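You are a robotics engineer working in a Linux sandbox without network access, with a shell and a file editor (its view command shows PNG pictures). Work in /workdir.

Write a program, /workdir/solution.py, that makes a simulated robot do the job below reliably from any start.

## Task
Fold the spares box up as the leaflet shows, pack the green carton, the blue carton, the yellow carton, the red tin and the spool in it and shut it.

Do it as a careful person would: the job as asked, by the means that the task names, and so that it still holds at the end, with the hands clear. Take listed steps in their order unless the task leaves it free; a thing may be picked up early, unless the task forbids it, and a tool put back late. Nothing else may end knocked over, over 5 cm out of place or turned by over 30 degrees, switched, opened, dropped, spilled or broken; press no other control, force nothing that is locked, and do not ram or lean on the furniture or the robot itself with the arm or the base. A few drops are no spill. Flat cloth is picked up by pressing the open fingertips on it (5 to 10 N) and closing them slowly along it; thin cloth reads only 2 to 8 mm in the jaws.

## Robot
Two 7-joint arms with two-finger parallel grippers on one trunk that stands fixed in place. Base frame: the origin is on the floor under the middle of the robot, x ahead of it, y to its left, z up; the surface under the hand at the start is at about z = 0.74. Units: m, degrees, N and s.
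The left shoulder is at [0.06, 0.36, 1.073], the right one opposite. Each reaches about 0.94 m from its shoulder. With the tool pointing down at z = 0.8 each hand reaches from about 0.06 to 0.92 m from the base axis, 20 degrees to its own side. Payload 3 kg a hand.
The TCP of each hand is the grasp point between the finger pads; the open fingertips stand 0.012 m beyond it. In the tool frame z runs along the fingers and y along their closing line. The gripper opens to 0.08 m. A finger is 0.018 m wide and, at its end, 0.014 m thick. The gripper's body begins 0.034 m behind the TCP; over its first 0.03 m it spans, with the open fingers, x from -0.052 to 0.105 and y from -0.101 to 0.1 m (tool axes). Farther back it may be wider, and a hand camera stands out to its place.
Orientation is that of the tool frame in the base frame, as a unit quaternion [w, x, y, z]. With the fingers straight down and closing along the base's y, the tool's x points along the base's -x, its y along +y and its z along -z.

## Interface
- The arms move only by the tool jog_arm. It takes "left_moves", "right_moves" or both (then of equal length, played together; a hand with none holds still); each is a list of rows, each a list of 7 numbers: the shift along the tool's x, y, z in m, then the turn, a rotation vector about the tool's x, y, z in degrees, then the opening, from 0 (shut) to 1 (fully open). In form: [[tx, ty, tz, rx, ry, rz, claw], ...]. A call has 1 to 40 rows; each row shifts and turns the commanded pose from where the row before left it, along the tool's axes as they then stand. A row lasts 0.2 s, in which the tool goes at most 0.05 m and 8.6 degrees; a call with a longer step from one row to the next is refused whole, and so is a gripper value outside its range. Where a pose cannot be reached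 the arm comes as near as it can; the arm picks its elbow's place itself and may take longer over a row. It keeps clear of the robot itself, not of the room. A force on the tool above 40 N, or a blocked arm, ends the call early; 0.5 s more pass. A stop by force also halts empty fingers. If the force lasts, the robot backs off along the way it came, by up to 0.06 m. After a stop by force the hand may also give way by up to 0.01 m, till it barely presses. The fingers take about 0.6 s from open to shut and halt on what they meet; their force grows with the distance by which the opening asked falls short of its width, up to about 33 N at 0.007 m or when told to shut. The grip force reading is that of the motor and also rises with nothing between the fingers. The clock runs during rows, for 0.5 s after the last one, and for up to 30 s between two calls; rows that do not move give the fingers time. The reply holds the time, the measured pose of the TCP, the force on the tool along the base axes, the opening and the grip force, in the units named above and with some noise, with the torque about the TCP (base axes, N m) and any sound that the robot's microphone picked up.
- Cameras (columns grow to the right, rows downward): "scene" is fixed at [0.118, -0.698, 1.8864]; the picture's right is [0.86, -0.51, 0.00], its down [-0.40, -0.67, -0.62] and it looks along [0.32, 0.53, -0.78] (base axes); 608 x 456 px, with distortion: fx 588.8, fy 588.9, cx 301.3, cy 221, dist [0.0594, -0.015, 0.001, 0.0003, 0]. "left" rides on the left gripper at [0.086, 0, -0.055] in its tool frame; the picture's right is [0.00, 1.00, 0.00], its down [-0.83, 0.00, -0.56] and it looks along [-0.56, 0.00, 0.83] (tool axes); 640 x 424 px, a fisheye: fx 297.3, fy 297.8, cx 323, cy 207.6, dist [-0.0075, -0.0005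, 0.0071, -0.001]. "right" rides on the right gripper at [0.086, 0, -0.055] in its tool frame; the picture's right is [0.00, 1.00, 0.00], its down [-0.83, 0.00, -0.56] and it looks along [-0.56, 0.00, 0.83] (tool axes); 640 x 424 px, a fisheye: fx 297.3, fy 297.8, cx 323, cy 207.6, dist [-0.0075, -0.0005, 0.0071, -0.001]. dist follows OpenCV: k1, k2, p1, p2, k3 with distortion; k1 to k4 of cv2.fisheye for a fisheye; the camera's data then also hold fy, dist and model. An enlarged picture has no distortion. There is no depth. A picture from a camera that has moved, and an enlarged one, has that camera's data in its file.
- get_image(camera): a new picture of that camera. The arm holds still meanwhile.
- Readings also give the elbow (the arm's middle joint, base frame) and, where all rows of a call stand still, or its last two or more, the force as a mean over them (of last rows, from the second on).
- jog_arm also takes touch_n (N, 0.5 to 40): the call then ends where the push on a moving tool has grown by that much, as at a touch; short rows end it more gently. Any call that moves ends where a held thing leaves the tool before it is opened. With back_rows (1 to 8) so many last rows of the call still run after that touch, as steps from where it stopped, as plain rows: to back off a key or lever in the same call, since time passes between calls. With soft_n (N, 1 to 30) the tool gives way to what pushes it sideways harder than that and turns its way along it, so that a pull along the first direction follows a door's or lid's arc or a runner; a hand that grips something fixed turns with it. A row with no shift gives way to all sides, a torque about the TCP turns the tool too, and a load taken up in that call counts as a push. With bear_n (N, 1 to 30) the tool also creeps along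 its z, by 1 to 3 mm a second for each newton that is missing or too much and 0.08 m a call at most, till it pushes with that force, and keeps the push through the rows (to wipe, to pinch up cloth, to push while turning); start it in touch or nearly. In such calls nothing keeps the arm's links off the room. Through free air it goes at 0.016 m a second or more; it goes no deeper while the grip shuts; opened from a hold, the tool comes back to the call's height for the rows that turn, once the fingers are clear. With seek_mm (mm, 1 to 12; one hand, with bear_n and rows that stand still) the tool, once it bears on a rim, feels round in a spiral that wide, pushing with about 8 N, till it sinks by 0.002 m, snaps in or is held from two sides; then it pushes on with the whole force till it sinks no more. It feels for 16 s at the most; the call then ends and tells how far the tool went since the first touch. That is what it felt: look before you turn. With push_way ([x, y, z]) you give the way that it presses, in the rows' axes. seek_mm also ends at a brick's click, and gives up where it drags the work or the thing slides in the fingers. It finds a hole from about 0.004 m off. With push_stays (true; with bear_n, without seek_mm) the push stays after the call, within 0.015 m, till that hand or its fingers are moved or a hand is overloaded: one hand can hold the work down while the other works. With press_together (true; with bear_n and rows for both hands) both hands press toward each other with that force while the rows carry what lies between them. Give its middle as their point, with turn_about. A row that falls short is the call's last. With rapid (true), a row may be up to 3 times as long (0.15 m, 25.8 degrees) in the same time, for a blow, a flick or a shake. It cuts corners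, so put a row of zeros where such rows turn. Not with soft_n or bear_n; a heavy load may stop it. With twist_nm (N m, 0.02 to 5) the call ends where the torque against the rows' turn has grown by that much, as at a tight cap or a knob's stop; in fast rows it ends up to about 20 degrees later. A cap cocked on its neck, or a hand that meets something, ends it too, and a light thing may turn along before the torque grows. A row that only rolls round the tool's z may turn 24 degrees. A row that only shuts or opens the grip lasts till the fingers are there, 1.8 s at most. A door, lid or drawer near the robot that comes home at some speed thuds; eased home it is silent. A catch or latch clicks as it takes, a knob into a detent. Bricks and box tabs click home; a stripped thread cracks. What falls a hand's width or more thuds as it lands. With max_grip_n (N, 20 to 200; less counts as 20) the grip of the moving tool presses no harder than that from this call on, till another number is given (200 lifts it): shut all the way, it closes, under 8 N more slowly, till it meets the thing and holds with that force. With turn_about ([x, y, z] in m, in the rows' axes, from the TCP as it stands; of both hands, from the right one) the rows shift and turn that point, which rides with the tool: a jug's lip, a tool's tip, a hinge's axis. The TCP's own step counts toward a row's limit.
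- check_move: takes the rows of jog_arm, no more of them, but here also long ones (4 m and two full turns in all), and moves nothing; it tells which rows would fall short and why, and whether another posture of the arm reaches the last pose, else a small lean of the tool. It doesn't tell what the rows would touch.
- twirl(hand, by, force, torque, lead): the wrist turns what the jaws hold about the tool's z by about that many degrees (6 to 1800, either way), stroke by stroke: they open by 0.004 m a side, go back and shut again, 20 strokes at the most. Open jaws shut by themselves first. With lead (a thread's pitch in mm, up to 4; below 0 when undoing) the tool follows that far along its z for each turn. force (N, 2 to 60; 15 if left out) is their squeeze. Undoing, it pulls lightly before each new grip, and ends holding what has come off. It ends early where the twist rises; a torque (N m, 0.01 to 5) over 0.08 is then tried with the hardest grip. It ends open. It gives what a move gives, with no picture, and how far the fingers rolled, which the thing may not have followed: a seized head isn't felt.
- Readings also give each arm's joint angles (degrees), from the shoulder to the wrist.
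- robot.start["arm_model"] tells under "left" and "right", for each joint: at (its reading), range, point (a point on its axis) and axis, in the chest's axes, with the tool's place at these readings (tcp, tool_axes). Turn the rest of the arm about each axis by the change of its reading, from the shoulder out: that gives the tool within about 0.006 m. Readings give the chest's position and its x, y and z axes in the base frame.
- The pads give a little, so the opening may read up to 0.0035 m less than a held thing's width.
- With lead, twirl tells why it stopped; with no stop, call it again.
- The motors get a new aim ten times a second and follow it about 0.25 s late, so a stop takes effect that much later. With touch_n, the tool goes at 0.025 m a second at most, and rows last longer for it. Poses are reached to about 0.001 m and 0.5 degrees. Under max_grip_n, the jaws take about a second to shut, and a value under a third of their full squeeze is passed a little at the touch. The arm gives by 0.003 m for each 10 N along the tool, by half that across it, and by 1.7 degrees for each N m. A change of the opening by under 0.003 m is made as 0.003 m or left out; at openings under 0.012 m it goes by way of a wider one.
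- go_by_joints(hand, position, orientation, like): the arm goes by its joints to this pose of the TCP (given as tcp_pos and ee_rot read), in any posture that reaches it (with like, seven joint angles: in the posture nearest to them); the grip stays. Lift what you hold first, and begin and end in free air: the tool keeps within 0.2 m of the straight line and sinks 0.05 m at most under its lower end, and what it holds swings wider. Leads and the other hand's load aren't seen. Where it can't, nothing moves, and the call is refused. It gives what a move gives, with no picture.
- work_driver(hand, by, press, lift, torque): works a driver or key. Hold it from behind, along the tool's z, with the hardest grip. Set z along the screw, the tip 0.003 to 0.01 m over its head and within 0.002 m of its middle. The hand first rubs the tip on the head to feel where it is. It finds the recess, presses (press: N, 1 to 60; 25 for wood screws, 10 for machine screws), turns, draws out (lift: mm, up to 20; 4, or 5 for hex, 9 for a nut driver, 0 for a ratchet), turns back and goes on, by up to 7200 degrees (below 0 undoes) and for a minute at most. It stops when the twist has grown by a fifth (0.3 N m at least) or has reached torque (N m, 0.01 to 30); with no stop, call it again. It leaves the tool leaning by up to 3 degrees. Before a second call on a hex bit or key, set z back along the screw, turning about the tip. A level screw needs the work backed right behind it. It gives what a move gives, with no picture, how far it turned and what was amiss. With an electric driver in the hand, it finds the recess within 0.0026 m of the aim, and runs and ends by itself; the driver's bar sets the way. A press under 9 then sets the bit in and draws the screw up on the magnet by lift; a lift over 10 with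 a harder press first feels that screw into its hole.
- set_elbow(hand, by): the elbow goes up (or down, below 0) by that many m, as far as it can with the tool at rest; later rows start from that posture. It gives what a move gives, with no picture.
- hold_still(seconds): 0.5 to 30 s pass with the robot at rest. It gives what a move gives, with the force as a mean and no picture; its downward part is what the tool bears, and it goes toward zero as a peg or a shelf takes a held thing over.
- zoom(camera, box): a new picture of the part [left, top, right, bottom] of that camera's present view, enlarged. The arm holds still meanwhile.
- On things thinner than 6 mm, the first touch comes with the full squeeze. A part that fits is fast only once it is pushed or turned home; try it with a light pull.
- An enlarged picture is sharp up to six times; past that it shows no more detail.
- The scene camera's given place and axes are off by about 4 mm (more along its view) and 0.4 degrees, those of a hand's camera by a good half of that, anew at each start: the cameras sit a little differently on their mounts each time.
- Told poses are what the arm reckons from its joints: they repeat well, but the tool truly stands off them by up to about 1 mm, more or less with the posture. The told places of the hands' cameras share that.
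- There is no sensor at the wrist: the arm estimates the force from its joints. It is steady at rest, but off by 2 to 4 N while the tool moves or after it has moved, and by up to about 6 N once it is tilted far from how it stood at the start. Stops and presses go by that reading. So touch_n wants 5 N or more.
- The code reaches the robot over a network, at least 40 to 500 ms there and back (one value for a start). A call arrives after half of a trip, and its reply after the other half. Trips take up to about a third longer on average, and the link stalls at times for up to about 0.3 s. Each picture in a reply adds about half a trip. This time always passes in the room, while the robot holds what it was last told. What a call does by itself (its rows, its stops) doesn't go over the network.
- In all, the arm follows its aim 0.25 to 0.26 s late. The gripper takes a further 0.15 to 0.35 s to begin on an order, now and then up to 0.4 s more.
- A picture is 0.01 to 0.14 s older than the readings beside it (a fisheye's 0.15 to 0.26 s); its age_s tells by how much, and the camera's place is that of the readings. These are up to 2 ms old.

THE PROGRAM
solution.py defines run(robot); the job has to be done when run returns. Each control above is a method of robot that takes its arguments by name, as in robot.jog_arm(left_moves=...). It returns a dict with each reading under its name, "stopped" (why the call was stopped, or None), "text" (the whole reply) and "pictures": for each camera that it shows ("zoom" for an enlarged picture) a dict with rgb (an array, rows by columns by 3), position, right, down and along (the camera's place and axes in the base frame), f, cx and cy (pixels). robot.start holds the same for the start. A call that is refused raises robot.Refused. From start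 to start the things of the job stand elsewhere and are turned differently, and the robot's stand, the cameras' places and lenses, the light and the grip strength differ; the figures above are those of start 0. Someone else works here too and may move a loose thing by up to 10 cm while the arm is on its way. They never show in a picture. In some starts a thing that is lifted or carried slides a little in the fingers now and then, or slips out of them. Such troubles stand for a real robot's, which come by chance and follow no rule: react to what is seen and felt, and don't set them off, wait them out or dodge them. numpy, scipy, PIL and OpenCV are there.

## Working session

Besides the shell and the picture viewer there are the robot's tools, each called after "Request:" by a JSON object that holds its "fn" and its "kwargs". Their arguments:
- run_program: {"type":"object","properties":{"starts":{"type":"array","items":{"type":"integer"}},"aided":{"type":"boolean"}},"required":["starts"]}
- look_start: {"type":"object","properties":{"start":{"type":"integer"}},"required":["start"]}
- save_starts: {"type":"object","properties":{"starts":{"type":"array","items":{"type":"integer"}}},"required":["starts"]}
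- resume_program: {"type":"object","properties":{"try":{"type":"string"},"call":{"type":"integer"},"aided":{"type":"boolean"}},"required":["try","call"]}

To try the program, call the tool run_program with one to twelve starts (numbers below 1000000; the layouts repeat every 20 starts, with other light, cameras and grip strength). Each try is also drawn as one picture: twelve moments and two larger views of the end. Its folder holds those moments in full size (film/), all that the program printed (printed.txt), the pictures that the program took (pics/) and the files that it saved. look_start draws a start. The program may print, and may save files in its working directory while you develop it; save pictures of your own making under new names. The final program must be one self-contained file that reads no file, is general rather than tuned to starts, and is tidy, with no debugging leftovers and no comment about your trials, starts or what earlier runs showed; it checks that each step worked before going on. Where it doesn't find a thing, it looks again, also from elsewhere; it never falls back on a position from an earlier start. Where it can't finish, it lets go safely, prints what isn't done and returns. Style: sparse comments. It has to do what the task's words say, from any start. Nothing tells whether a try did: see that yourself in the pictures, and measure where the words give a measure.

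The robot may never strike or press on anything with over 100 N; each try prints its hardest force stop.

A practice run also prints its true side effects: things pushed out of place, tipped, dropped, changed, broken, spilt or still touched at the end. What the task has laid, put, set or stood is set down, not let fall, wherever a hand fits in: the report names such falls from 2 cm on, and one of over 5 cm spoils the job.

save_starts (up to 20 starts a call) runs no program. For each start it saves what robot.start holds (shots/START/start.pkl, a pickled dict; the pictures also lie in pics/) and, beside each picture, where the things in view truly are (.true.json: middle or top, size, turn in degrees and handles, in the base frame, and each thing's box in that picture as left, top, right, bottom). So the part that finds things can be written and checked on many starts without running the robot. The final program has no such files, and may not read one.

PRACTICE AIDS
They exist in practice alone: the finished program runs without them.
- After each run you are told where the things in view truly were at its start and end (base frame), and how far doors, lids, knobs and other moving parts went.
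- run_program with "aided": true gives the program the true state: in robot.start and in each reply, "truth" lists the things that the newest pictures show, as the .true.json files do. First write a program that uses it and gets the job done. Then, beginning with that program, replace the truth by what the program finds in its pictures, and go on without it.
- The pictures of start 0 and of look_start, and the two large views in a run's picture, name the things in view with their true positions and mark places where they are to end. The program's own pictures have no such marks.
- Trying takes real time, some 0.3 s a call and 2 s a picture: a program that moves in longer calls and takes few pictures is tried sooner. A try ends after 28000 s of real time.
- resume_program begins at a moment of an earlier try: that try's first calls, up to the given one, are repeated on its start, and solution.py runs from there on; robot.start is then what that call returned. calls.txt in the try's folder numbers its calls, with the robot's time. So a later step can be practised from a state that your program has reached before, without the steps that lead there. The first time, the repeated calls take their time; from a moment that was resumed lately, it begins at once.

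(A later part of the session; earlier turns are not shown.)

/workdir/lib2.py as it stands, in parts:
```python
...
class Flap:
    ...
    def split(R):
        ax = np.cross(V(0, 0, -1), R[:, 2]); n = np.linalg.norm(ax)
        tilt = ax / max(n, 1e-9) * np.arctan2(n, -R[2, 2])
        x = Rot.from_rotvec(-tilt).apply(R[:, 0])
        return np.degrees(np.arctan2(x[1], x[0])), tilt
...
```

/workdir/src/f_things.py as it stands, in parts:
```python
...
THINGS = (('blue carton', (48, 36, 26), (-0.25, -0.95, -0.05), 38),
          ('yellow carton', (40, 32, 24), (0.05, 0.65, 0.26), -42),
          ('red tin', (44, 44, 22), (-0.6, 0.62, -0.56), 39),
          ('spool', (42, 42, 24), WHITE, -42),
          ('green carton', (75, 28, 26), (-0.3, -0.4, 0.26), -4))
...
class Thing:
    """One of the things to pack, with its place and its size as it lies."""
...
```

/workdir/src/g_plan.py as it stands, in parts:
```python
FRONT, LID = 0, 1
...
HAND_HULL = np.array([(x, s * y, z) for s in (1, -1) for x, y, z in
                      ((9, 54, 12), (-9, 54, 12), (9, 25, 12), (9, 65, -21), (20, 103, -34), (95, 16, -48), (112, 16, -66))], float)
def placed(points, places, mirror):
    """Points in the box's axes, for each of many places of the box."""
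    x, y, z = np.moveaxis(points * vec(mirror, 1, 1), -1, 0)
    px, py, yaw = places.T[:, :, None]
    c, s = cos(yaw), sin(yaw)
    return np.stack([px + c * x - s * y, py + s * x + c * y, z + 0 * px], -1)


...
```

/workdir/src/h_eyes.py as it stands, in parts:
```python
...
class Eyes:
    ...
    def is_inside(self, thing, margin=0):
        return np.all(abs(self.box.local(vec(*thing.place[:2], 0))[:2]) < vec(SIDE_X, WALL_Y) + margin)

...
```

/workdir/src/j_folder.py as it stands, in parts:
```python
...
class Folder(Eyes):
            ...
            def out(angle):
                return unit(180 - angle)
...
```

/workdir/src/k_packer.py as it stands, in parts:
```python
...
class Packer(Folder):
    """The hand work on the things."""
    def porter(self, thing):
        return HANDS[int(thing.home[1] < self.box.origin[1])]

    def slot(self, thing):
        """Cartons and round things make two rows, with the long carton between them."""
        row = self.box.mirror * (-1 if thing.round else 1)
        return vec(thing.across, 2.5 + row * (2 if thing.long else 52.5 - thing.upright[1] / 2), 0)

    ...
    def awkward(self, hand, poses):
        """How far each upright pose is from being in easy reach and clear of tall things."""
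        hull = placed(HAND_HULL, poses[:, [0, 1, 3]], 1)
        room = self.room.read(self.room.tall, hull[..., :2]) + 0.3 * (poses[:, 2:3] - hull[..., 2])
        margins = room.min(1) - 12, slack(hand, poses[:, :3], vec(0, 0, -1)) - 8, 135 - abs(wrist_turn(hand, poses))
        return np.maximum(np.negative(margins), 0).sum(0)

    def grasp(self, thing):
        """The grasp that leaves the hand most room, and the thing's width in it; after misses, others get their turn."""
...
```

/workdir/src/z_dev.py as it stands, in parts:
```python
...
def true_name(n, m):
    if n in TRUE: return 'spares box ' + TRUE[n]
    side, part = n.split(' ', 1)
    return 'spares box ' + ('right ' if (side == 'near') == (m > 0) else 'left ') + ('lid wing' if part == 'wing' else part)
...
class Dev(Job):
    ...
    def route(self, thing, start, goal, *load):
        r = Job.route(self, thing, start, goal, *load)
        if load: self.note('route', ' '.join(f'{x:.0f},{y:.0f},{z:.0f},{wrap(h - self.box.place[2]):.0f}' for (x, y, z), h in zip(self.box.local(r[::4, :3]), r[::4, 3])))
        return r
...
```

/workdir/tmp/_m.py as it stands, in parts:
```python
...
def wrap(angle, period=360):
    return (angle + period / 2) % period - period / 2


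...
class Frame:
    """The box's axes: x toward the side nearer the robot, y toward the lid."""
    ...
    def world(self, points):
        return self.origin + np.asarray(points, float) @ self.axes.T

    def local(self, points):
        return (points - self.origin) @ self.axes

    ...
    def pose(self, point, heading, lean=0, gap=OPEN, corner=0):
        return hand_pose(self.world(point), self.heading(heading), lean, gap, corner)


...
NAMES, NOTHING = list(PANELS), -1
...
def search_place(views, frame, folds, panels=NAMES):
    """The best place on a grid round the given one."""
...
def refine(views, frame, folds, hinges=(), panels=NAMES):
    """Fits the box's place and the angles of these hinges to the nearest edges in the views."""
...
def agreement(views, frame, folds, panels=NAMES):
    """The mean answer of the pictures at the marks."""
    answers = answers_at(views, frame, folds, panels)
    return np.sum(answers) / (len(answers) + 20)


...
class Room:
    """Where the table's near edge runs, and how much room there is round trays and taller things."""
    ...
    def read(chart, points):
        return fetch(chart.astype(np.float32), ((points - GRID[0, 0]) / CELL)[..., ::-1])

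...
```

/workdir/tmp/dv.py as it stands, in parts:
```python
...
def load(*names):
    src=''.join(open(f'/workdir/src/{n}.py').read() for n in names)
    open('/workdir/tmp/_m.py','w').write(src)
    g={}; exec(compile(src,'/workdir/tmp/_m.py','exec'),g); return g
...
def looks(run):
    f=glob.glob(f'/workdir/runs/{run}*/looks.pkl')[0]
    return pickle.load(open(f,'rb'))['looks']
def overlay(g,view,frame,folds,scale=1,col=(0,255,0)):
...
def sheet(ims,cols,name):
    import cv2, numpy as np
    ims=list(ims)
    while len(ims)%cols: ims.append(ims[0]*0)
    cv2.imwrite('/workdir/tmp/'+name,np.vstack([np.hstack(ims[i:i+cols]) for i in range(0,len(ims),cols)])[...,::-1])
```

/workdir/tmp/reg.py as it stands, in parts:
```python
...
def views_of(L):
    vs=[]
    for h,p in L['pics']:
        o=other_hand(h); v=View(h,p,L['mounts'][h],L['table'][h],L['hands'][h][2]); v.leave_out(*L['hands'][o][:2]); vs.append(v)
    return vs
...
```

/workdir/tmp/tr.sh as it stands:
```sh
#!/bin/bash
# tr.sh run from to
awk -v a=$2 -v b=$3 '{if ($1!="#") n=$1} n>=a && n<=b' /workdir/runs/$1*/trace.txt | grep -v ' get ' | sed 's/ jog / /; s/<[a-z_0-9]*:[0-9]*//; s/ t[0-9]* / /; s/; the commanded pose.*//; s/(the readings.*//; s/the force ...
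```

```bash
cd /workdir && python3 - <<'EOF'
import re,glob
for d in sorted(glob.glob('runs/09[356]*')):
    T={}
    txt=open(d+'/texts.txt').read()
    L=open(d+'/trace.txt').read().split('\n'); out=[]; name=None
    for i,l in enumerate(L):
        m=re.match(r'\s+# find (\w+ ?\w*?) \d',l)
        if m: name=m.group(1)
        if ' pick:' in l and i+1<len(L) and ('route' in L[i+1]):
            n=l.split()[0]; h='left' if ' l[' in l else 'right'
            blk=txt[txt.index(f'\n{n} jog_arm'):][:2500]
            g=re.search(h+r'_finger_gap: ([\d.]+)',blk); f=re.search(h+r'_grasp_force: ([\d.]+)',blk)
            out.append(f'{name[:3]} {float(g.group(1))*1000:.1f}/{float(f.group(1)):.0f}')
    print(d[5:],*out,sep='  ')
EOF
tmp/tr.sh 096_start108 660 690 190; tmp/tr.sh 096_start103 550 575 150 | grep -v "park\|watch\|spread"
```

```text
093_start60  blu 47.8/23  yel 39.8/22  red 42.6/22  spo 41.3/22  gre 27.8/22  gre 27.8/22  gre 27.8/22  gre 27.8/22
093_start62  blu 47.7/23  yel 39.7/23  red 42.6/23  spo 41.3/23
093_start64
095_start80  blu 47.8/28  yel 39.7/28  red 42.6/28  red 42.4/28  spo 41.3/28  gre 27.7/28
095_start82  blu 47.6/42  yel 39.8/42  red 42.6/42  spo 41.2/42  gre 27.7/42
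095_start84  blu 47.5/44  yel 39.6/44  red 42.5/44  spo 41.0/44  gre 27.7/44
095_start96  blu 47.9/23  yel 39.7/23  red 42.5/23  spo 41.5/23  gre 27.7/23
096_start101  blu 47.8/38  yel 39.5/38  red 42.5/38  spo 41.2/37  gre 27.6/38
096_start103  blu 47.4/42  yel 39.4/42  yel 39.7/42  red 42.5/42  spo 41.2/42  gre 27.6/42
096_start105  blu 47.8/24  yel 39.8/24  red 42.7/24  spo 41.5/24  gre 27.7/24
096_start106  blu 47.9/30  yel 40.0/30  red 42.6/30  spo 41.2/30  spo 44.0/30  gre 27.7/30
096_start107  blu 47.7/38  yel 39.5/39  red 42.5/39  spo 41.2/39  gre 27.6/39
096_start108  blu 47.8/24  yel 39.8/24  red 42.6/24  spo 41.4/24  gre 27.7/24
660 hold:1098 l[0.4,-67.4,64.6] e[0.4,0.7,-0.2] F[-1,-1,1] g80 | box[0,-2,0]
661 hold:1100 l[0.1,-67.8,61.6] e[0.1,0.4,1.8] F[1,-1,6] g80 | box[0,-2,0]
662 press:254 l[-0.5,-66.2,59.6] e[-0.5,2.0,-0.2] F[3,1,20] g80 | box[0,-2,0]
663 confirm:989 r[0.3,259.3,213.1] e[0.3,0.3,0.1] F[0,1,-1] g80 | top=91 inn=88 box[0,-2,0]
   # confirm 0.31 [-0.3  0.5  0. ]
665 shut_lid:1315 r[1.3,260.8,105.2] e[1.3,-0.0,0.3] F[2,1,1] g80 | box[-1,-2,0]
666 shut_lid:1317 r[0.7,29.7,109.9] e[0.7,0.5,2.1] F[1,1,3] g80 | lid=41 box[-1,-2,0]
667 release:262 l[0.6,-66.9,68.3] e[1.1,-0.7,-11.3] F[0,-1,1] g80 | bac=91 box[0,-4,0]
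668 shut_lid:1319 l[-0.9,-133.4,119.3] e[-0.9,-0.9,0.1] F[0,0,1] g80 | nbe=90 fbe=90 box[0,-4,0]
669 tuck_flap:1328 r[0.3,27.1,81.6] e[0.3,0.1,1.8] F[0,-1,4] g80 | lid=61 box[0,-4,0]
670 confirm:989 l[-1.0,-132.9,119.6] e[-1.0,-0.4,0.4] F[0,0,1] g80 | box[0,-4,0]
   # confirm 0.42 [-0.   1.2  0. ]
672 tuck_flap:1333 l[-0.8,-102.4,79.8] e[-0.8,0.1,0.2] F[0,-2,1] g80 | box[0,-3,0]
673 tuck_flap:1335 l[-0.6,-71.4,61.1] e[-0.6,-3.3,0.5] F[-4,-8,0] g80 | fla=88 box[0,-3,0]
674 tuck_flap:1336 r[0.7,29.0,75.9] e[0.7,0.8,18.1] F[0,3,2] g80 | bac=89 lid=68 fla=93 box[0,-3,0] STOP stopped in row 7 (right hand): passed its limit at 40 N 
675 shut_lid:1323 r[-0.8,261.8,177.9] e[-0.4,-0.2,-0.9] F[1,0,0] g80 | fla=61 box[0,1,0]
676 release:262 r[-0.6,262.2,203.1] e[-0.2,0.2,-0.7] F[1,1,0] g80 | box[0,1,0]
677 withdraw:1583 r[-15.9,288.4,263.5] e[0.3,0.7,0.4] F[1,1,0] g80 | box[-0,1,0]
678 release:262 l[0.3,-71.6,84.2] e[-0.0,0.4,-0.4] F[-2,0,2] g80 | lid=56 fla=54 box[-0,1,0]
679 withdraw:1583 l[15.9,-96.7,143.4] e[-0.0,0.4,-0.8] F[0,0,1] g80 | box[-0,1,0]
680 set spread:222
681 watch:926 l[-0.1,-54.4,253.1] e[-0.1,0.6,1.1] F[0,0,1] g80 r[-0.3,195.0,262.6] e[-0.3,0.0,-0.5] F[0,2,-1] g80 | lid=35 box[-0,1,0]
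682 set spread:222
683 watch:926 l[0.0,-54.8,252.7] e[0.0,0.2,0.7] F[-2,0,1] g80 r[0.1,195.0,251.8] e[0.1,0.0,-0.2] F[-1,2,-1] g80 | box[-0,1,0]
   # look 2 fit 0.51 bac=48 lid=35 err [-0.6 -1.  -0.3] ['bac=48/89']
   # shut the lid
686 hold:1097 l[0.2,-68.0,252.7] e[0.2,0.2,0.7] F[-1,0,0] g80 r[-0.4,259.6,252.8] e[-0.4,0.6,0.8] F[1,2,-1] g80 | box[0,-1,0]
687 set spread:222
688 hold:1097 l[-0.6,-67.1,135.3] e[-0.6,1.0,-0.5] F[-1,-2,1] g80 r[0.2,259.2,213.8] e[0.2,0.2,0.8] F[-1,1,0] g80 | box[0,-1,0]
689 hold:1098 l[-0.1,-67.5,64.2] e[-0.1,0.6,-0.6] F[-1,-2,1] g80 | nbe=86 fbe=86 box[0,-1,0]
690 hold:1100 l[-0.6,-67.8,61.5] e[-0.6,0.3,1.7] F[0,-2,7] g80 | box[0,-1,0]
550 confirm:989 l[-42.2,39.1,77.8] e[-0.2,0.1,-0.2] F[1,-1,-2] g39 | box[-1,0,0]
552 stow:1545 l[-42.2,39.1,77.8] e[-0.2,0.1,-0.2] F[1,-1,-2] g39 | box[-1,0,0]
   # route -42,39,73,-90 2,-22,76,-97 45,-82,76,-104 89,-143,50,-112 132,-203,50,-119 176,-264,50,-126
553 carry:1504 l[-42.4,38.8,72.1] e[-0.4,-0.2,-0.6] F[1,-2,-2] g39 | box[-1,0,0]
554 carry:1505 l[187.1,-279.1,49.8] e[0.5,-0.0,-0.2] F[-1,1,-4] g39 | box[-1,0,0]
555 put_back:1527 l[186.9,-278.9,49.9] e[0.3,0.2,-0.1] F[-1,1,-4] g39 | box[-1,0,0]
556 set_down:1511 l[186.8,-278.5,23.0] e[0.2,0.6,2.5] F[2,-1,0] g39 | box[-1,0,0] STOP stopped in row 2 (left hand): changed by as much as was asked
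557 set_down:1517 l[187.1,-278.5,22.6] e[0.4,0.0,-0.4] F[3,-1,-1] g56 | box[-1,0,0]
558 set_down:1518 l[187.4,-278.5,72.9] e[0.6,0.0,-0.1] F[1,0,-3] g56 | box[-1,0,0]
559 release:262 r[-72.0,526.3,294.8] e[0.0,0.1,-0.0] F[0,0,2] g80 | box[-1,0,0]
560 withdraw:1583 r[-89.0,551.3,355.8] e[-0.1,0.2,1.0] F[0,0,1] g80 | box[-1,0,0]
561 release:262 l[187.3,-278.6,98.6] e[0.6,-0.1,0.6] F[0,-1,-3] g56 | box[-1,0,0]
562 withdraw:1583 l[204.1,-303.9,157.7] e[-0.0,-0.5,-0.9] F[1,-1,-4] g56 | box[-1,0,0]
   # look 2 fit 0.51  err [-0.6  0.6 -0.2] []
575 find:1446 l[117.5,-140.4,251.9] e[1.3,0.2,-0.1] F[1,-1,-1] g79 | box[-1,0,0]
```

```bash
cd /workdir && for d in runs/09[56]*; do echo $d; grep "tuck_flap:13\(2[68]\|3[3-7]\)" $d/trace.txt | grep " jog " | grep -v confirm | sed 's/ jog / /; s/<[a-z_0-9]*:[0-9]*//; s/ t[0-9]* / /; s/; the commanded pose.*//; s/(the readings.*//; s/tuck_flap:13//; s/ g80//' | cut -c1-125 | sed -n '3,5p;8,11p'; done; sed -n '/^674 jog/,/^675 jog/p' runs/096_start108/texts.txt | cut -c1-200 | head -30
```

```text
runs/095_start80
759 34 r[0.7,24.1,60.3] e[0.0,-1.5,2.5] F[-3,0,5] | bac=87 lid=92 fla=87 box[0,-0,-0]
760 35 l[0.1,-73.8,60.7] e[0.1,-0.2,0.1] F[0,1,1] | box[0,-0,-0]
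runs/095_start82
703 34 r[-0.4,25.2,60.8] e[-0.2,-0.4,3.0] F[0,-1,4] | bac=87 lid=93 fla=86 box[1,-2,-0]
704 35 l[0.4,-73.3,61.0] e[0.4,0.3,0.4] F[-2,-1,0] | box[1,-2,-0]
runs/095_start84
690 34 l[0.6,26.4,60.3] e[0.4,0.5,2.5] F[-1,-1,5] | bac=87 lid=94 fla=86 box[0,1,-0]
691 35 r[0.2,-73.6,60.6] e[0.2,-0.0,-0.0] F[-1,-1,2] | box[0,1,-0]
runs/095_start96
706 34 r[-1.2,24.2,60.1] e[-0.2,-0.1,2.3] F[0,-1,7] | bac=87 lid=94 fla=86 box[-1,-1,0]
707 35 l[0.3,-74.0,60.7] e[0.3,-0.4,0.1] F[3,1,1] | box[-1,-1,0]
runs/096_start101
714 35 l[0.3,-69.8,60.0] e[0.3,-1.7,-0.6] F[-1,-3,-2] | lid=61 fla=94 box[-1,-2,-0]
715 36 r[0.3,25.5,60.5] e[-0.1,-0.4,2.7] F[-1,2,9] | bac=87 lid=92 fla=87 box[-1,-1,-0]
716 37 l[0.8,-73.1,61.2] e[0.8,0.5,0.6] F[0,4,-1] | box[-1,-1,-0]
runs/096_start103
693 35 l[0.0,-68.8,60.5] e[0.0,-0.7,-0.1] F[1,-5,-3] | lid=62 fla=95 box[-1,-2,0]
694 36 r[1.1,23.4,60.7] e[0.6,-2.0,2.9] F[-1,0,6] | bac=87 lid=92 fla=88 box[-1,-1,0]
695 37 l[-0.4,-73.0,61.1] e[-0.4,0.6,0.5] F[2,-2,-4] | box[-1,-1,0]
runs/096_start105
686 35 l[0.5,-69.5,60.6] e[0.5,-1.4,-0.0] F[-1,-4,-2] | fla=92 box[-0,-1,0]
687 36 r[0.8,26.2,60.7] e[-0.2,-0.2,2.9] F[1,0,7] | bac=87 lid=93 fla=86 box[-1,0,0]
688 37 l[0.4,-73.2,61.3] e[0.4,0.4,0.7] F[0,1,-1] | box[-1,0,0]
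runs/096_start106
747 35 l[0.4,-70.0,60.4] e[0.4,-1.9,-0.2] F[1,-6,-1] | lid=62 fla=92 box[-1,-1,0]
748 36 r[1.5,25.4,60.9] e[0.6,-0.5,3.1] F[0,3,3] | bac=87 lid=92 fla=87 box[-1,-1,0]
749 37 l[-0.3,-73.2,60.7] e[-0.3,0.3,0.1] F[-1,0,1] | box[-1,-1,0]
runs/096_start107
661 35 l[0.1,-69.1,60.6] e[0.1,-1.0,-0.0] F[2,-4,-4] | lid=62 fla=96 box[-1,-2,-0]
662 36 r[0.4,25.3,61.0] e[-0.6,-0.4,3.2] F[0,0,7] | bac=87 lid=93 fla=87 box[-1,-0,-0]
663 37 l[-0.5,-73.3,61.3] e[-0.5,0.2,0.7] F[2,-1,-1] | box[-1,-0,-0]
runs/096_start108
673 35 l[-0.6,-71.4,61.1] e[-0.6,-3.3,0.5] F[-4,-8,0] | fla=88 box[0,-3,0]
674 36 r[0.7,29.0,75.9] e[0.7,0.8,18.1] F[0,3,2] | bac=89 lid=68 fla=93 box[0,-3,0] STOP stopped in row 7 (right hand): the f
698 28 r[1.1,28.1,80.1] e[1.1,1.1,0.3] F[0,0,2] | bac=84 lid=71 box[-1,-2,0]
703 36 r[1.4,26.4,59.6] e[0.8,0.3,1.8] F[1,-2,4] | bac=87 lid=94 fla=85 box[0,0,-1]
704 37 l[-0.7,-73.6,60.7] e[-0.7,-0.0,0.1] F[1,0,1] | box[0,0,-1]
674 jog_arm {} t: 1259.5
left_tcp_pos: [0.6149, 0.1029, 0.7996]
left_ee_rot: [0.032, 0.869, 0.489, -0.063]
left_contact_force: [2.8, 1.3, 1.6]
left_torque: [-0.04, 0.08, 0.17]
left_finger_gap: 0.0795
left_grasp_force: 0.0
left_joint angles: [-28.7, 57.1, 55.9, 108.0, -52.1, 49.0, -68.4]
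left_elbow: [0.3469, 0.4401, 1.2059]
right_tcp_pos: [0.562, 0.0168, 0.8159]
right_ee_rot: [0.171, -0.48, 0.855, 0.097]
right_contact_force: [-1.7, -1.9, 2.4]
right_torque: [0.13, -0.09, 0.25]
right_finger_gap: 0.08
right_grasp_force: 0.1
right_joint angles: [-34.8, 81.1, 73.3, 115.3, -98.9, 50.2, 25.4]
right_elbow: [0.3641, -0.4751, 1.0981]
right joints allow a turn about the tool's z of: [90.0, -230.0]
chest position: [0.0001, -0.0, 1.073]
chest axes: [[1.0, 0.0, -0.0001], [0.0, 1.0, 0.0], [0.0001, 0.0, 1.0]]
stops so far: 1, the hardest at 40 N
stopped in row 7 (right hand): the force on the tool passed its limit at 40 N (the readings are from after the stop); the commanded pose is now the measured one
675 jog_arm {} t: 1267.0
```

```bash
cd /workdir/tmp && export OPENBLAS_NUM_THREADS=1 && cat > tc1.py <<'EOF'
from reg import *
ims=[]; rows=[]
for f in sorted(glob.glob('/workdir/runs/09[356]*/looks.pkl')):
    out=[]
    for L in pickle.load(open(f,'rb'))['looks']:
        if L['tag'][0]=='confirm' and L['pics']:
            vs=views_of(L)[-1:]; B=Frame(L['was'][0],L['mirror']); F=L['was'][1]; panels=L['tag'][2] if len(L['tag'])>2 else NAMES
            b=refine(vs,search_place(vs,B,F,panels),F,(),panels)[0]; T=Frame(L['place'],L['mirror'])
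            a=agreement(vs,b,F,panels); e=(b.place-T.place); e[2]=wrap(e[2])*2
            if a<0.28 or np.linalg.norm(e)>4: out.append(f"{L['call']}:{a:.2f}/{np.linalg.norm(e):.0f}(at old {agreement(vs,refine(vs,B,F,(),panels)[0],F,panels):.2f})")
            if '103' in f and L['call']==551: ims=[overlay(G,vs[0],T,F,2)[:700,200:1100],overlay(G,vs[0],b,F,2)[:700,200:1100]]
    print(f.split('/')[-2],*out)
sheet(ims,2,'x.png')
EOF
python3 tc1.py
```

```text
093_start60 848:0.28/4(at old 0.26) 879:0.29/4(at old 0.33)
093_start62 297:0.23/1(at old 0.20)
093_start64
095_start80 254:0.27/0(at old 0.26) 476:0.39/4(at old 0.39)
095_start82 292:0.27/1(at old 0.27) 637:0.27/3(at old 0.27)
095_start84 279:0.27/1(at old 0.27) 680:0.28/3(at old 0.28)
095_start96
096_start101 283:0.26/2(at old 0.26) 632:0.24/2(at old 0.24)
096_start103 268:0.28/0(at old 0.28) 551:0.30/8(at old 0.41)
096_start105
096_start106 266:0.25/1(at old 0.25)
096_start107 264:0.25/2(at old 0.24)
096_start108
```

```bash
cd /workdir/tmp && export OPENBLAS_NUM_THREADS=1 && cat > tt4.py <<'EOF'
from dv import *
import numpy as np, cv2, sys
G=load('a_base','b_model','c_view','d_fit','e_room'); globals().update(G)
for f in sorted(glob.glob('/workdir/runs/%s*/looks.pkl'%sys.argv[1])):
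    S=pickle.load(open(f,'rb'))
    for name in S['looks'][0]['T']:
        if name in('red tin','spool') or 'carton' in name or name in ('spares box','spares box inside'): continue
        last=S['looks'][0]['T'][name]; pl=S['looks'][0]
        for L in S['looks']:
            u=L['T'][name]
            if 'centre' in u and np.hypot(*np.subtract(u['centre'],last['centre'])[:2])>0.003:
                B=Frame(L['place'],L['mirror']); F=Frame((u['centre'][0]*1000,u['centre'][1]*1000,u['yaw']),1)
                c=F.world([(s*75,t*130,0) for s,t in((1,1),(1,-1),(-1,-1),(-1,1))])
                print(f.split('/')[-2],name,pl['call'],pl['tag'],'->',L['call'],L['tag'],'shift',np.round(np.subtract(u['centre'],last['centre'])*1000@B.axes)[:2],'corners',B.local(c)[:,:2].round().tolist()); last=u
            pl=L
EOF
python3 tt4.py 09[356]; cd ..; grep -n "# slide" runs/096_start101/trace.txt runs/095_start82/trace.txt
```

```text
093_start62 black spares tray 341 ('look', (-90,), 'front') -> 368 ('look', (-90,), None) shift [-1.  4.] corners [[-63.0, 575.0], [-9.0, 321.0], [-155.0, 290.0], [-209.0, 544.0]]
095_start82 black spares tray 334 ('look', (-90,), 'front') -> 358 ('look', (-90,), None) shift [-5.  9.] corners [[-62.0, 583.0], [-17.0, 327.0], [-165.0, 301.0], [-210.0, 557.0]]
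096_start101 black spares tray 535 ('look', (-90, 70, 240), None) -> 544 ('find', 'blue carton') shift [6. 9.] corners [[-303.0, 558.0], [-58.0, 469.0], [-110.0, 329.0], [-354.0, 417.0]]
096_start106 black spares tray 656 ('find', 'spool') -> 664 ('confirm',) shift [-18.  -1.] corners [[-199.0, 433.0], [-348.0, 220.0], [-471.0, 306.0], [-322.0, 519.0]]
096_start106 black spares tray 683 ('find', 'spool') -> 696 ('find', 'green carton') shift [ 103. -132.] corners [[-116.0, 332.0], [-209.0, 89.0], [-349.0, 143.0], [-256.0, 386.0]]
096_start108 spares box leaflet 601 ('look', (-90, 70, 240), None) -> 609 ('find', 'spool') shift [-2. -5.] corners [[-435.0, -98.0], [-220.0, 47.0], [-136.0, -77.0], [-351.0, -223.0]]
runs/096_start101/trace.txt:35:   # slide [688. -70. 182.] [626. -38. 149.]
runs/096_start101/trace.txt:197:   # slide [633. -46. 149.] [570. -14. 173.]
runs/096_start101/trace.txt:357:   # slide [574. -13. 175.] [724.  26. 140.]
runs/096_start101/trace.txt:492:   # slide [722.  21. 140.] [675.   4. 146.]
runs/095_start82/trace.txt:34:   # slide [486. 153. 174.] [505. 143. 152.]
runs/095_start82/trace.txt:133:   # slide [511. 141. 149.] [575. 117. 188.]
runs/095_start82/trace.txt:206:   # slide [576. 114. 190.] [435. 167. 185.]
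runs/095_start82/trace.txt:369:   # slide [439. 167. 184.] [484. 178. 158.]
```

```bash
cd /workdir/tmp && export OPENBLAS_NUM_THREADS=1 && python3 - <<'EOF'
from dv import *
import numpy as np
prev=None
for L in looks('096_start108'):
    t=L['T'].get('spares box leaflet')
    if t!=prev: print(L['call'],L['tag'],t); prev=t
print(L['place'])
print([k for k in L['T']])
EOF
cd ..; tmp/tr.sh 096_start108 566 612 150 | grep -v "spread"
```

```text
47 ('look', (-90,), None) {'name': 'spares box leaflet', 'centre': [0.863, -0.033, 0.873], 'size': [0.42, 0.193, 0.265], 'yaw': -87.0, 'tilt': 0, 'foot_top_z': [0.74, 1.005]}
609 ('find', 'spool') {'name': 'spares box leaflet', 'centre': [0.867, -0.03, 0.873], 'size': [0.42, 0.193, 0.265], 'yaw': -87.0, 'tilt': 0, 'foot_top_z': [0.74, 1.005]}
[576.  37. 148.]
['spares box', 'green carton', 'spares box inside', 'blue carton', 'yellow carton', 'red tin', 'spool', 'grey spares tray', 'black spares tray', 'spares box leaflet', 'green cloth']
567 watch:926 l[-6.4,-25.3,251.2] e[0.3,-0.2,-0.8] F[-1,0,1] g80 r[-98.3,418.3,269.8] e[0.5,1.4,0.1] F[1,0,-1] g80 | box[0,-1,0]
568 watch:926 l[6.9,-57.3,251.8] e[0.2,-0.6,-0.2] F[0,0,0] g80 r[-59.1,323.9,269.7] e[0.4,1.3,0.0] F[1,1,0] g80 | box[0,-1,0]
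569 watch:926 l[0.1,-55.6,251.1] e[0.1,-0.6,-0.9] F[0,1,0] g80 r[1.0,196.3,269.4] e[1.0,1.3,-0.3] F[0,2,0] g80 | box[0,-1,0]
571 watch:926 l[0.5,-55.6,251.3] e[0.5,-0.6,-0.7] F[0,1,0] g80 r[0.1,194.1,251.8] e[0.1,-0.9,-0.2] F[1,2,-1] g80 | box[0,-1,0]
   # look 2 fit 0.53  err [-0.9 -1.6 -0.4] []
574 park:209 l[111.0,-122.5,268.8] e[1.3,0.1,-1.2] F[-2,0,1] g80 | box[0,-2,0]
575 park:209 l[221.4,-189.7,268.8] e[2.1,0.1,-1.2] F[0,0,1] g80 | box[0,-2,0]
576 park:209 l[331.6,-255.3,268.2] e[2.6,1.7,-1.8] F[-1,-1,2] g80 | box[0,-2,0]
578 park:209 l[328.6,-257.0,269.3] e[-0.4,0.0,-0.7] F[1,0,1] g80 | box[0,-2,0]
579 find:1446 r[-103.5,265.8,252.0] e[0.9,-0.5,0.0] F[0,0,0] g80 | box[0,-2,0]
580 find:1446 r[-208.5,338.3,251.3] e[0.1,0.3,-0.7] F[1,2,0] g80 | box[0,-2,0]
581 find:1446 r[-207.3,337.3,108.8] e[1.3,-0.6,-1.2] F[0,1,0] g80 | box[0,-2,0]
   # find red tin 1 (44, 44, 22) local [-174.  395.    0.] err [-0.6  1.3] 67 z15 tilt0
583 pick:1488 r[-173.4,394.7,72.2] e[0.9,-0.4,-0.8] F[0,2,0] g70 | box[0,-2,0]
584 pick:1489 r[-172.9,394.0,21.9] e[1.4,-1.0,-1.1] F[1,2,-1] g70 | box[0,-2,0]
585 pick:1492 r[-172.9,394.2,22.0] e[1.5,-0.9,-1.0] F[2,2,-1] g70 | box[0,-2,0]
586 pick:1493 r[-172.9,394.4,22.0] e[1.4,-0.6,-1.0] F[1,2,-1] g43 | box[0,-2,0]
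   # route -174,395,44,52 -167,343,59,71 -160,290,44,90 -160,210,131,90 -160,131,103,90 -160,52,44,90 -160,-28,44,90 -80,-28,76,90 -1,-28,76,90
587 carry:1504 r[-172.9,394.0,43.4] e[1.4,-1.0,-0.6] F[1,2,-2] g43 | box[0,-2,0]
588 carry:1505 r[-1.5,-29.2,75.6] e[-40.5,-1.2,-2.4] F[1,2,0] g43 | box[0,-2,0]
589 carry:1505 r[38.7,-29.6,78.7] e[-0.3,-1.6,0.7] F[0,1,-1] g43 | box[0,-2,0]
590 confirm:989 r[38.7,-29.6,78.6] e[-0.3,-1.6,0.6] F[0,1,-1] g43 | box[0,-2,0]
   # confirm 0.39 [-1.5  1.   0. ]
592 set_down:1511 r[39.7,-29.7,20.9] e[0.7,-1.7,0.4] F[-1,3,2] g43 | box[-1,-1,0]
593 set_down:1517 r[39.8,-29.6,20.9] e[0.8,-1.6,0.4] F[-1,3,2] g48 | box[-0,-1,0]
594 set_down:1518 r[39.4,-29.4,71.1] e[0.4,-1.4,0.6] F[1,1,0] g48 | box[-0,-1,0]
595 watch:926 l[239.0,-222.1,269.8] e[0.2,-0.2,-0.2] F[0,0,0] g80 r[5.2,78.7,252.5] e[-0.5,-0.9,0.5] F[0,1,0] g80 | box[-0,-1,0]
596 watch:926 l[129.5,-155.7,270.2] e[-0.1,-0.6,0.2] F[-1,0,1] g80 r[-6.5,152.9,251.9] e[0.8,-1.1,-0.1] F[1,1,0] g80 | box[-0,-1,0]
598 watch:926 l[-1.0,-55.8,269.6] e[-1.0,-0.8,-0.4] F[-1,1,1] g80 r[0.8,193.7,252.0] e[0.8,-1.3,0.0] F[0,2,1] g80 | box[-0,-1,0]
599 watch:926 l[0.2,-55.5,251.5] e[0.2,-0.5,-0.5] F[0,0,0] g80 r[-0.1,194.0,252.0] e[-0.1,-1.0,0.0] F[0,2,1] g80 | box[-0,-1,0]
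   # look 2 fit 0.53  err [-1.2 -1.3  0. ] []
602 park:209 l[108.6,-123.2,269.9] e[0.6,0.1,-0.1] F[-2,0,1] g80 | box[-0,-2,-0]
603 park:209 l[217.2,-190.0,270.6] e[0.4,0.9,0.6] F[0,0,1] g80 | box[-0,-2,-0]
604 park:209 l[326.6,-258.3,270.7] e[1.1,0.3,0.7] F[0,1,1] g80 | box[-0,-2,-0]
605 park:209 l[326.0,-258.2,270.7] e[0.5,0.4,0.7] F[-1,0,1] g80 | box[-0,-2,-0]
606 find:1446 r[-138.0,231.6,251.1] e[0.5,0.3,-0.9] F[0,2,0] g80 | box[-0,-2,-0]
607 find:1446 r[-277.3,268.2,250.4] e[0.8,-0.0,-1.6] F[1,2,-2] g80 | box[-0,-2,-0]
608 find:1446 r[-276.7,267.8,108.8] e[1.3,-0.4,-1.2] F[0,2,-1] g80 | box[-0,-2,-0]
   # find spool 1 (42, 42, 24) local [-244.  326.    0.] err [-0.9  0.9] 67 z16 tilt0
610 pick:1488 r[-242.8,325.4,71.6] e[1.1,-0.3,-1.4] F[0,1,1] g68 | box[-0,-2,-0]
611 pick:1489 r[-242.3,324.3,22.0] e[1.5,-1.4,-1.0] F[1,1,0] g68 | box[-0,-2,-0]
612 pick:1492 r[-242.5,324.4,22.2] e[1.4,-1.3,-0.8] F[1,1,0] g68 | box[-0,-2,-0]
```

View /workdir/runs/096_start108/film.png

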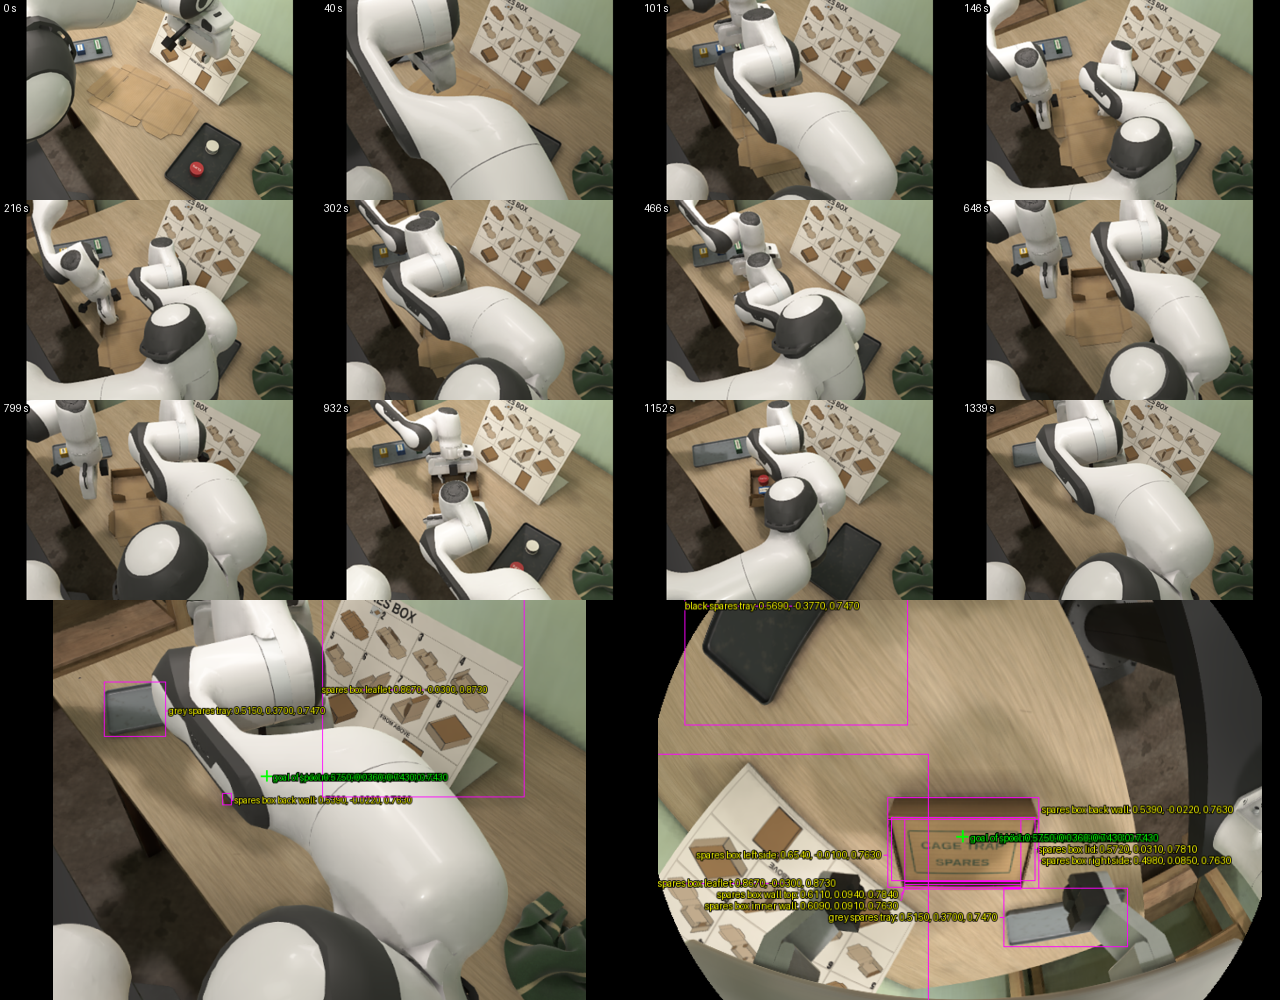

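```bash
cd /workdir/tmp && export OPENBLAS_NUM_THREADS=1 && cat > tr1.py <<'EOF'
from dv import *
import numpy as np, sys
G=load('a_base','b_model','c_view','d_fit','e_room','f_things','g_plan','h_eyes','j_folder','k_packer'); globals().update(G)
def job_at(S,L):
    j=Packer.__new__(Packer); j.room=Room.__new__(Room); j.room.__dict__.update(S['room']); j.box=Frame(L['got'][0],L['mirror']); j.folds=L['got'][1]
    j.things=[Thing(*d) for d in THINGS]
    for t,d in zip(j.things,L['things']): t.__dict__.update(d)
    return j
if __name__=='__main__':
  for f in sorted(glob.glob('/workdir/runs/09[56]*/looks.pkl')):
    S=pickle.load(open(f,'rb')); out=[]
    for L in S['looks']:
        if L['tag'][0]=='find':
            j=job_at(S,L); t=[t for t in j.things if t.name==L['tag'][1]][0]
            if j.is_inside(t): continue
            if not hasattr(j.room,'rims'): j.room.rims=np.zeros((0,3))
            hand=j.porter(t); p,w=j.grasp(t); p[2]=44
            goal=j.box.pose(j.slot(t)+(0,0,66),90 if hand==j.hand(LID) else -90,0,w)
            r=j.route(t,p,goal,np.hypot(*t.size[:2])/2,20)
            hull=placed(HAND_HULL,r[:,[0,1,3]],1); room=(j.room.read(j.room.tall,hull[...,:2])+0.3*(r[:,2:3]-hull[...,2])).min()
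            out.append(f"{t.name[:3]} a{j.awkward(hand,r).max():.0f} r{room:.0f} z{r[:,2].max():.0f}")
    print(f.split('/')[-2][9:],*out,sep=' | ')
EOF
python3 tr1.py
```

```text
80 | blu a0 r144 z76 | yel a0 r84 z76 | red a0 r25 z128 | red a2 r10 z76 | spo a0 r25 z128 | gre a0 r101 z76
82 | blu a0 r179 z76 | yel a0 r110 z76 | red a5 r7 z131 | spo a6 r6 z130 | gre a36 r28 z76
84 | blu a2 r10 z162 | yel a3 r9 z158 | red a0 r85 z76 | spo a0 r81 z76 | gre a12 r-0 z131
96 | blu a0 r162 z76 | yel a0 r111 z76 | red a1 r36 z162 | spo a2 r35 z158 | gre a0 r103 z76
101 | blu a0 r185 z76 | yel a0 r127 z76 | red a0 r161 z183 | red a0 r162 z183 | spo a0 r116 z183 | gre a0 r123 z76
103 | blu a0 r111 z76 | yel a0 r107 z76 | yel a0 r107 z76 | red a0 r130 z183 | spo a0 r93 z183 | gre a0 r49 z76
105 | blu a0 r152 z76 | yel a0 r95 z76 | red a1 r39 z130 | spo a2 r38 z129 | gre a0 r126 z76
106 | blu a0 r175 z76 | blu a0 r169 z76 | yel a0 r149 z76 | red a0 r35 z131 | spo a0 r79 z118 | spo a0 r112 z98 | gre a0 r97 z76
107 | blu a0 r144 z76 | yel a0 r90 z76 | red a0 r178 z184 | spo a0 r131 z156 | gre a0 r148 z76
108 | blu a0 r168 z76 | yel a0 r111 z76 | red a20 r-8 z131 | spo a0 r76 z157 | gre a0 r103 z76
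```

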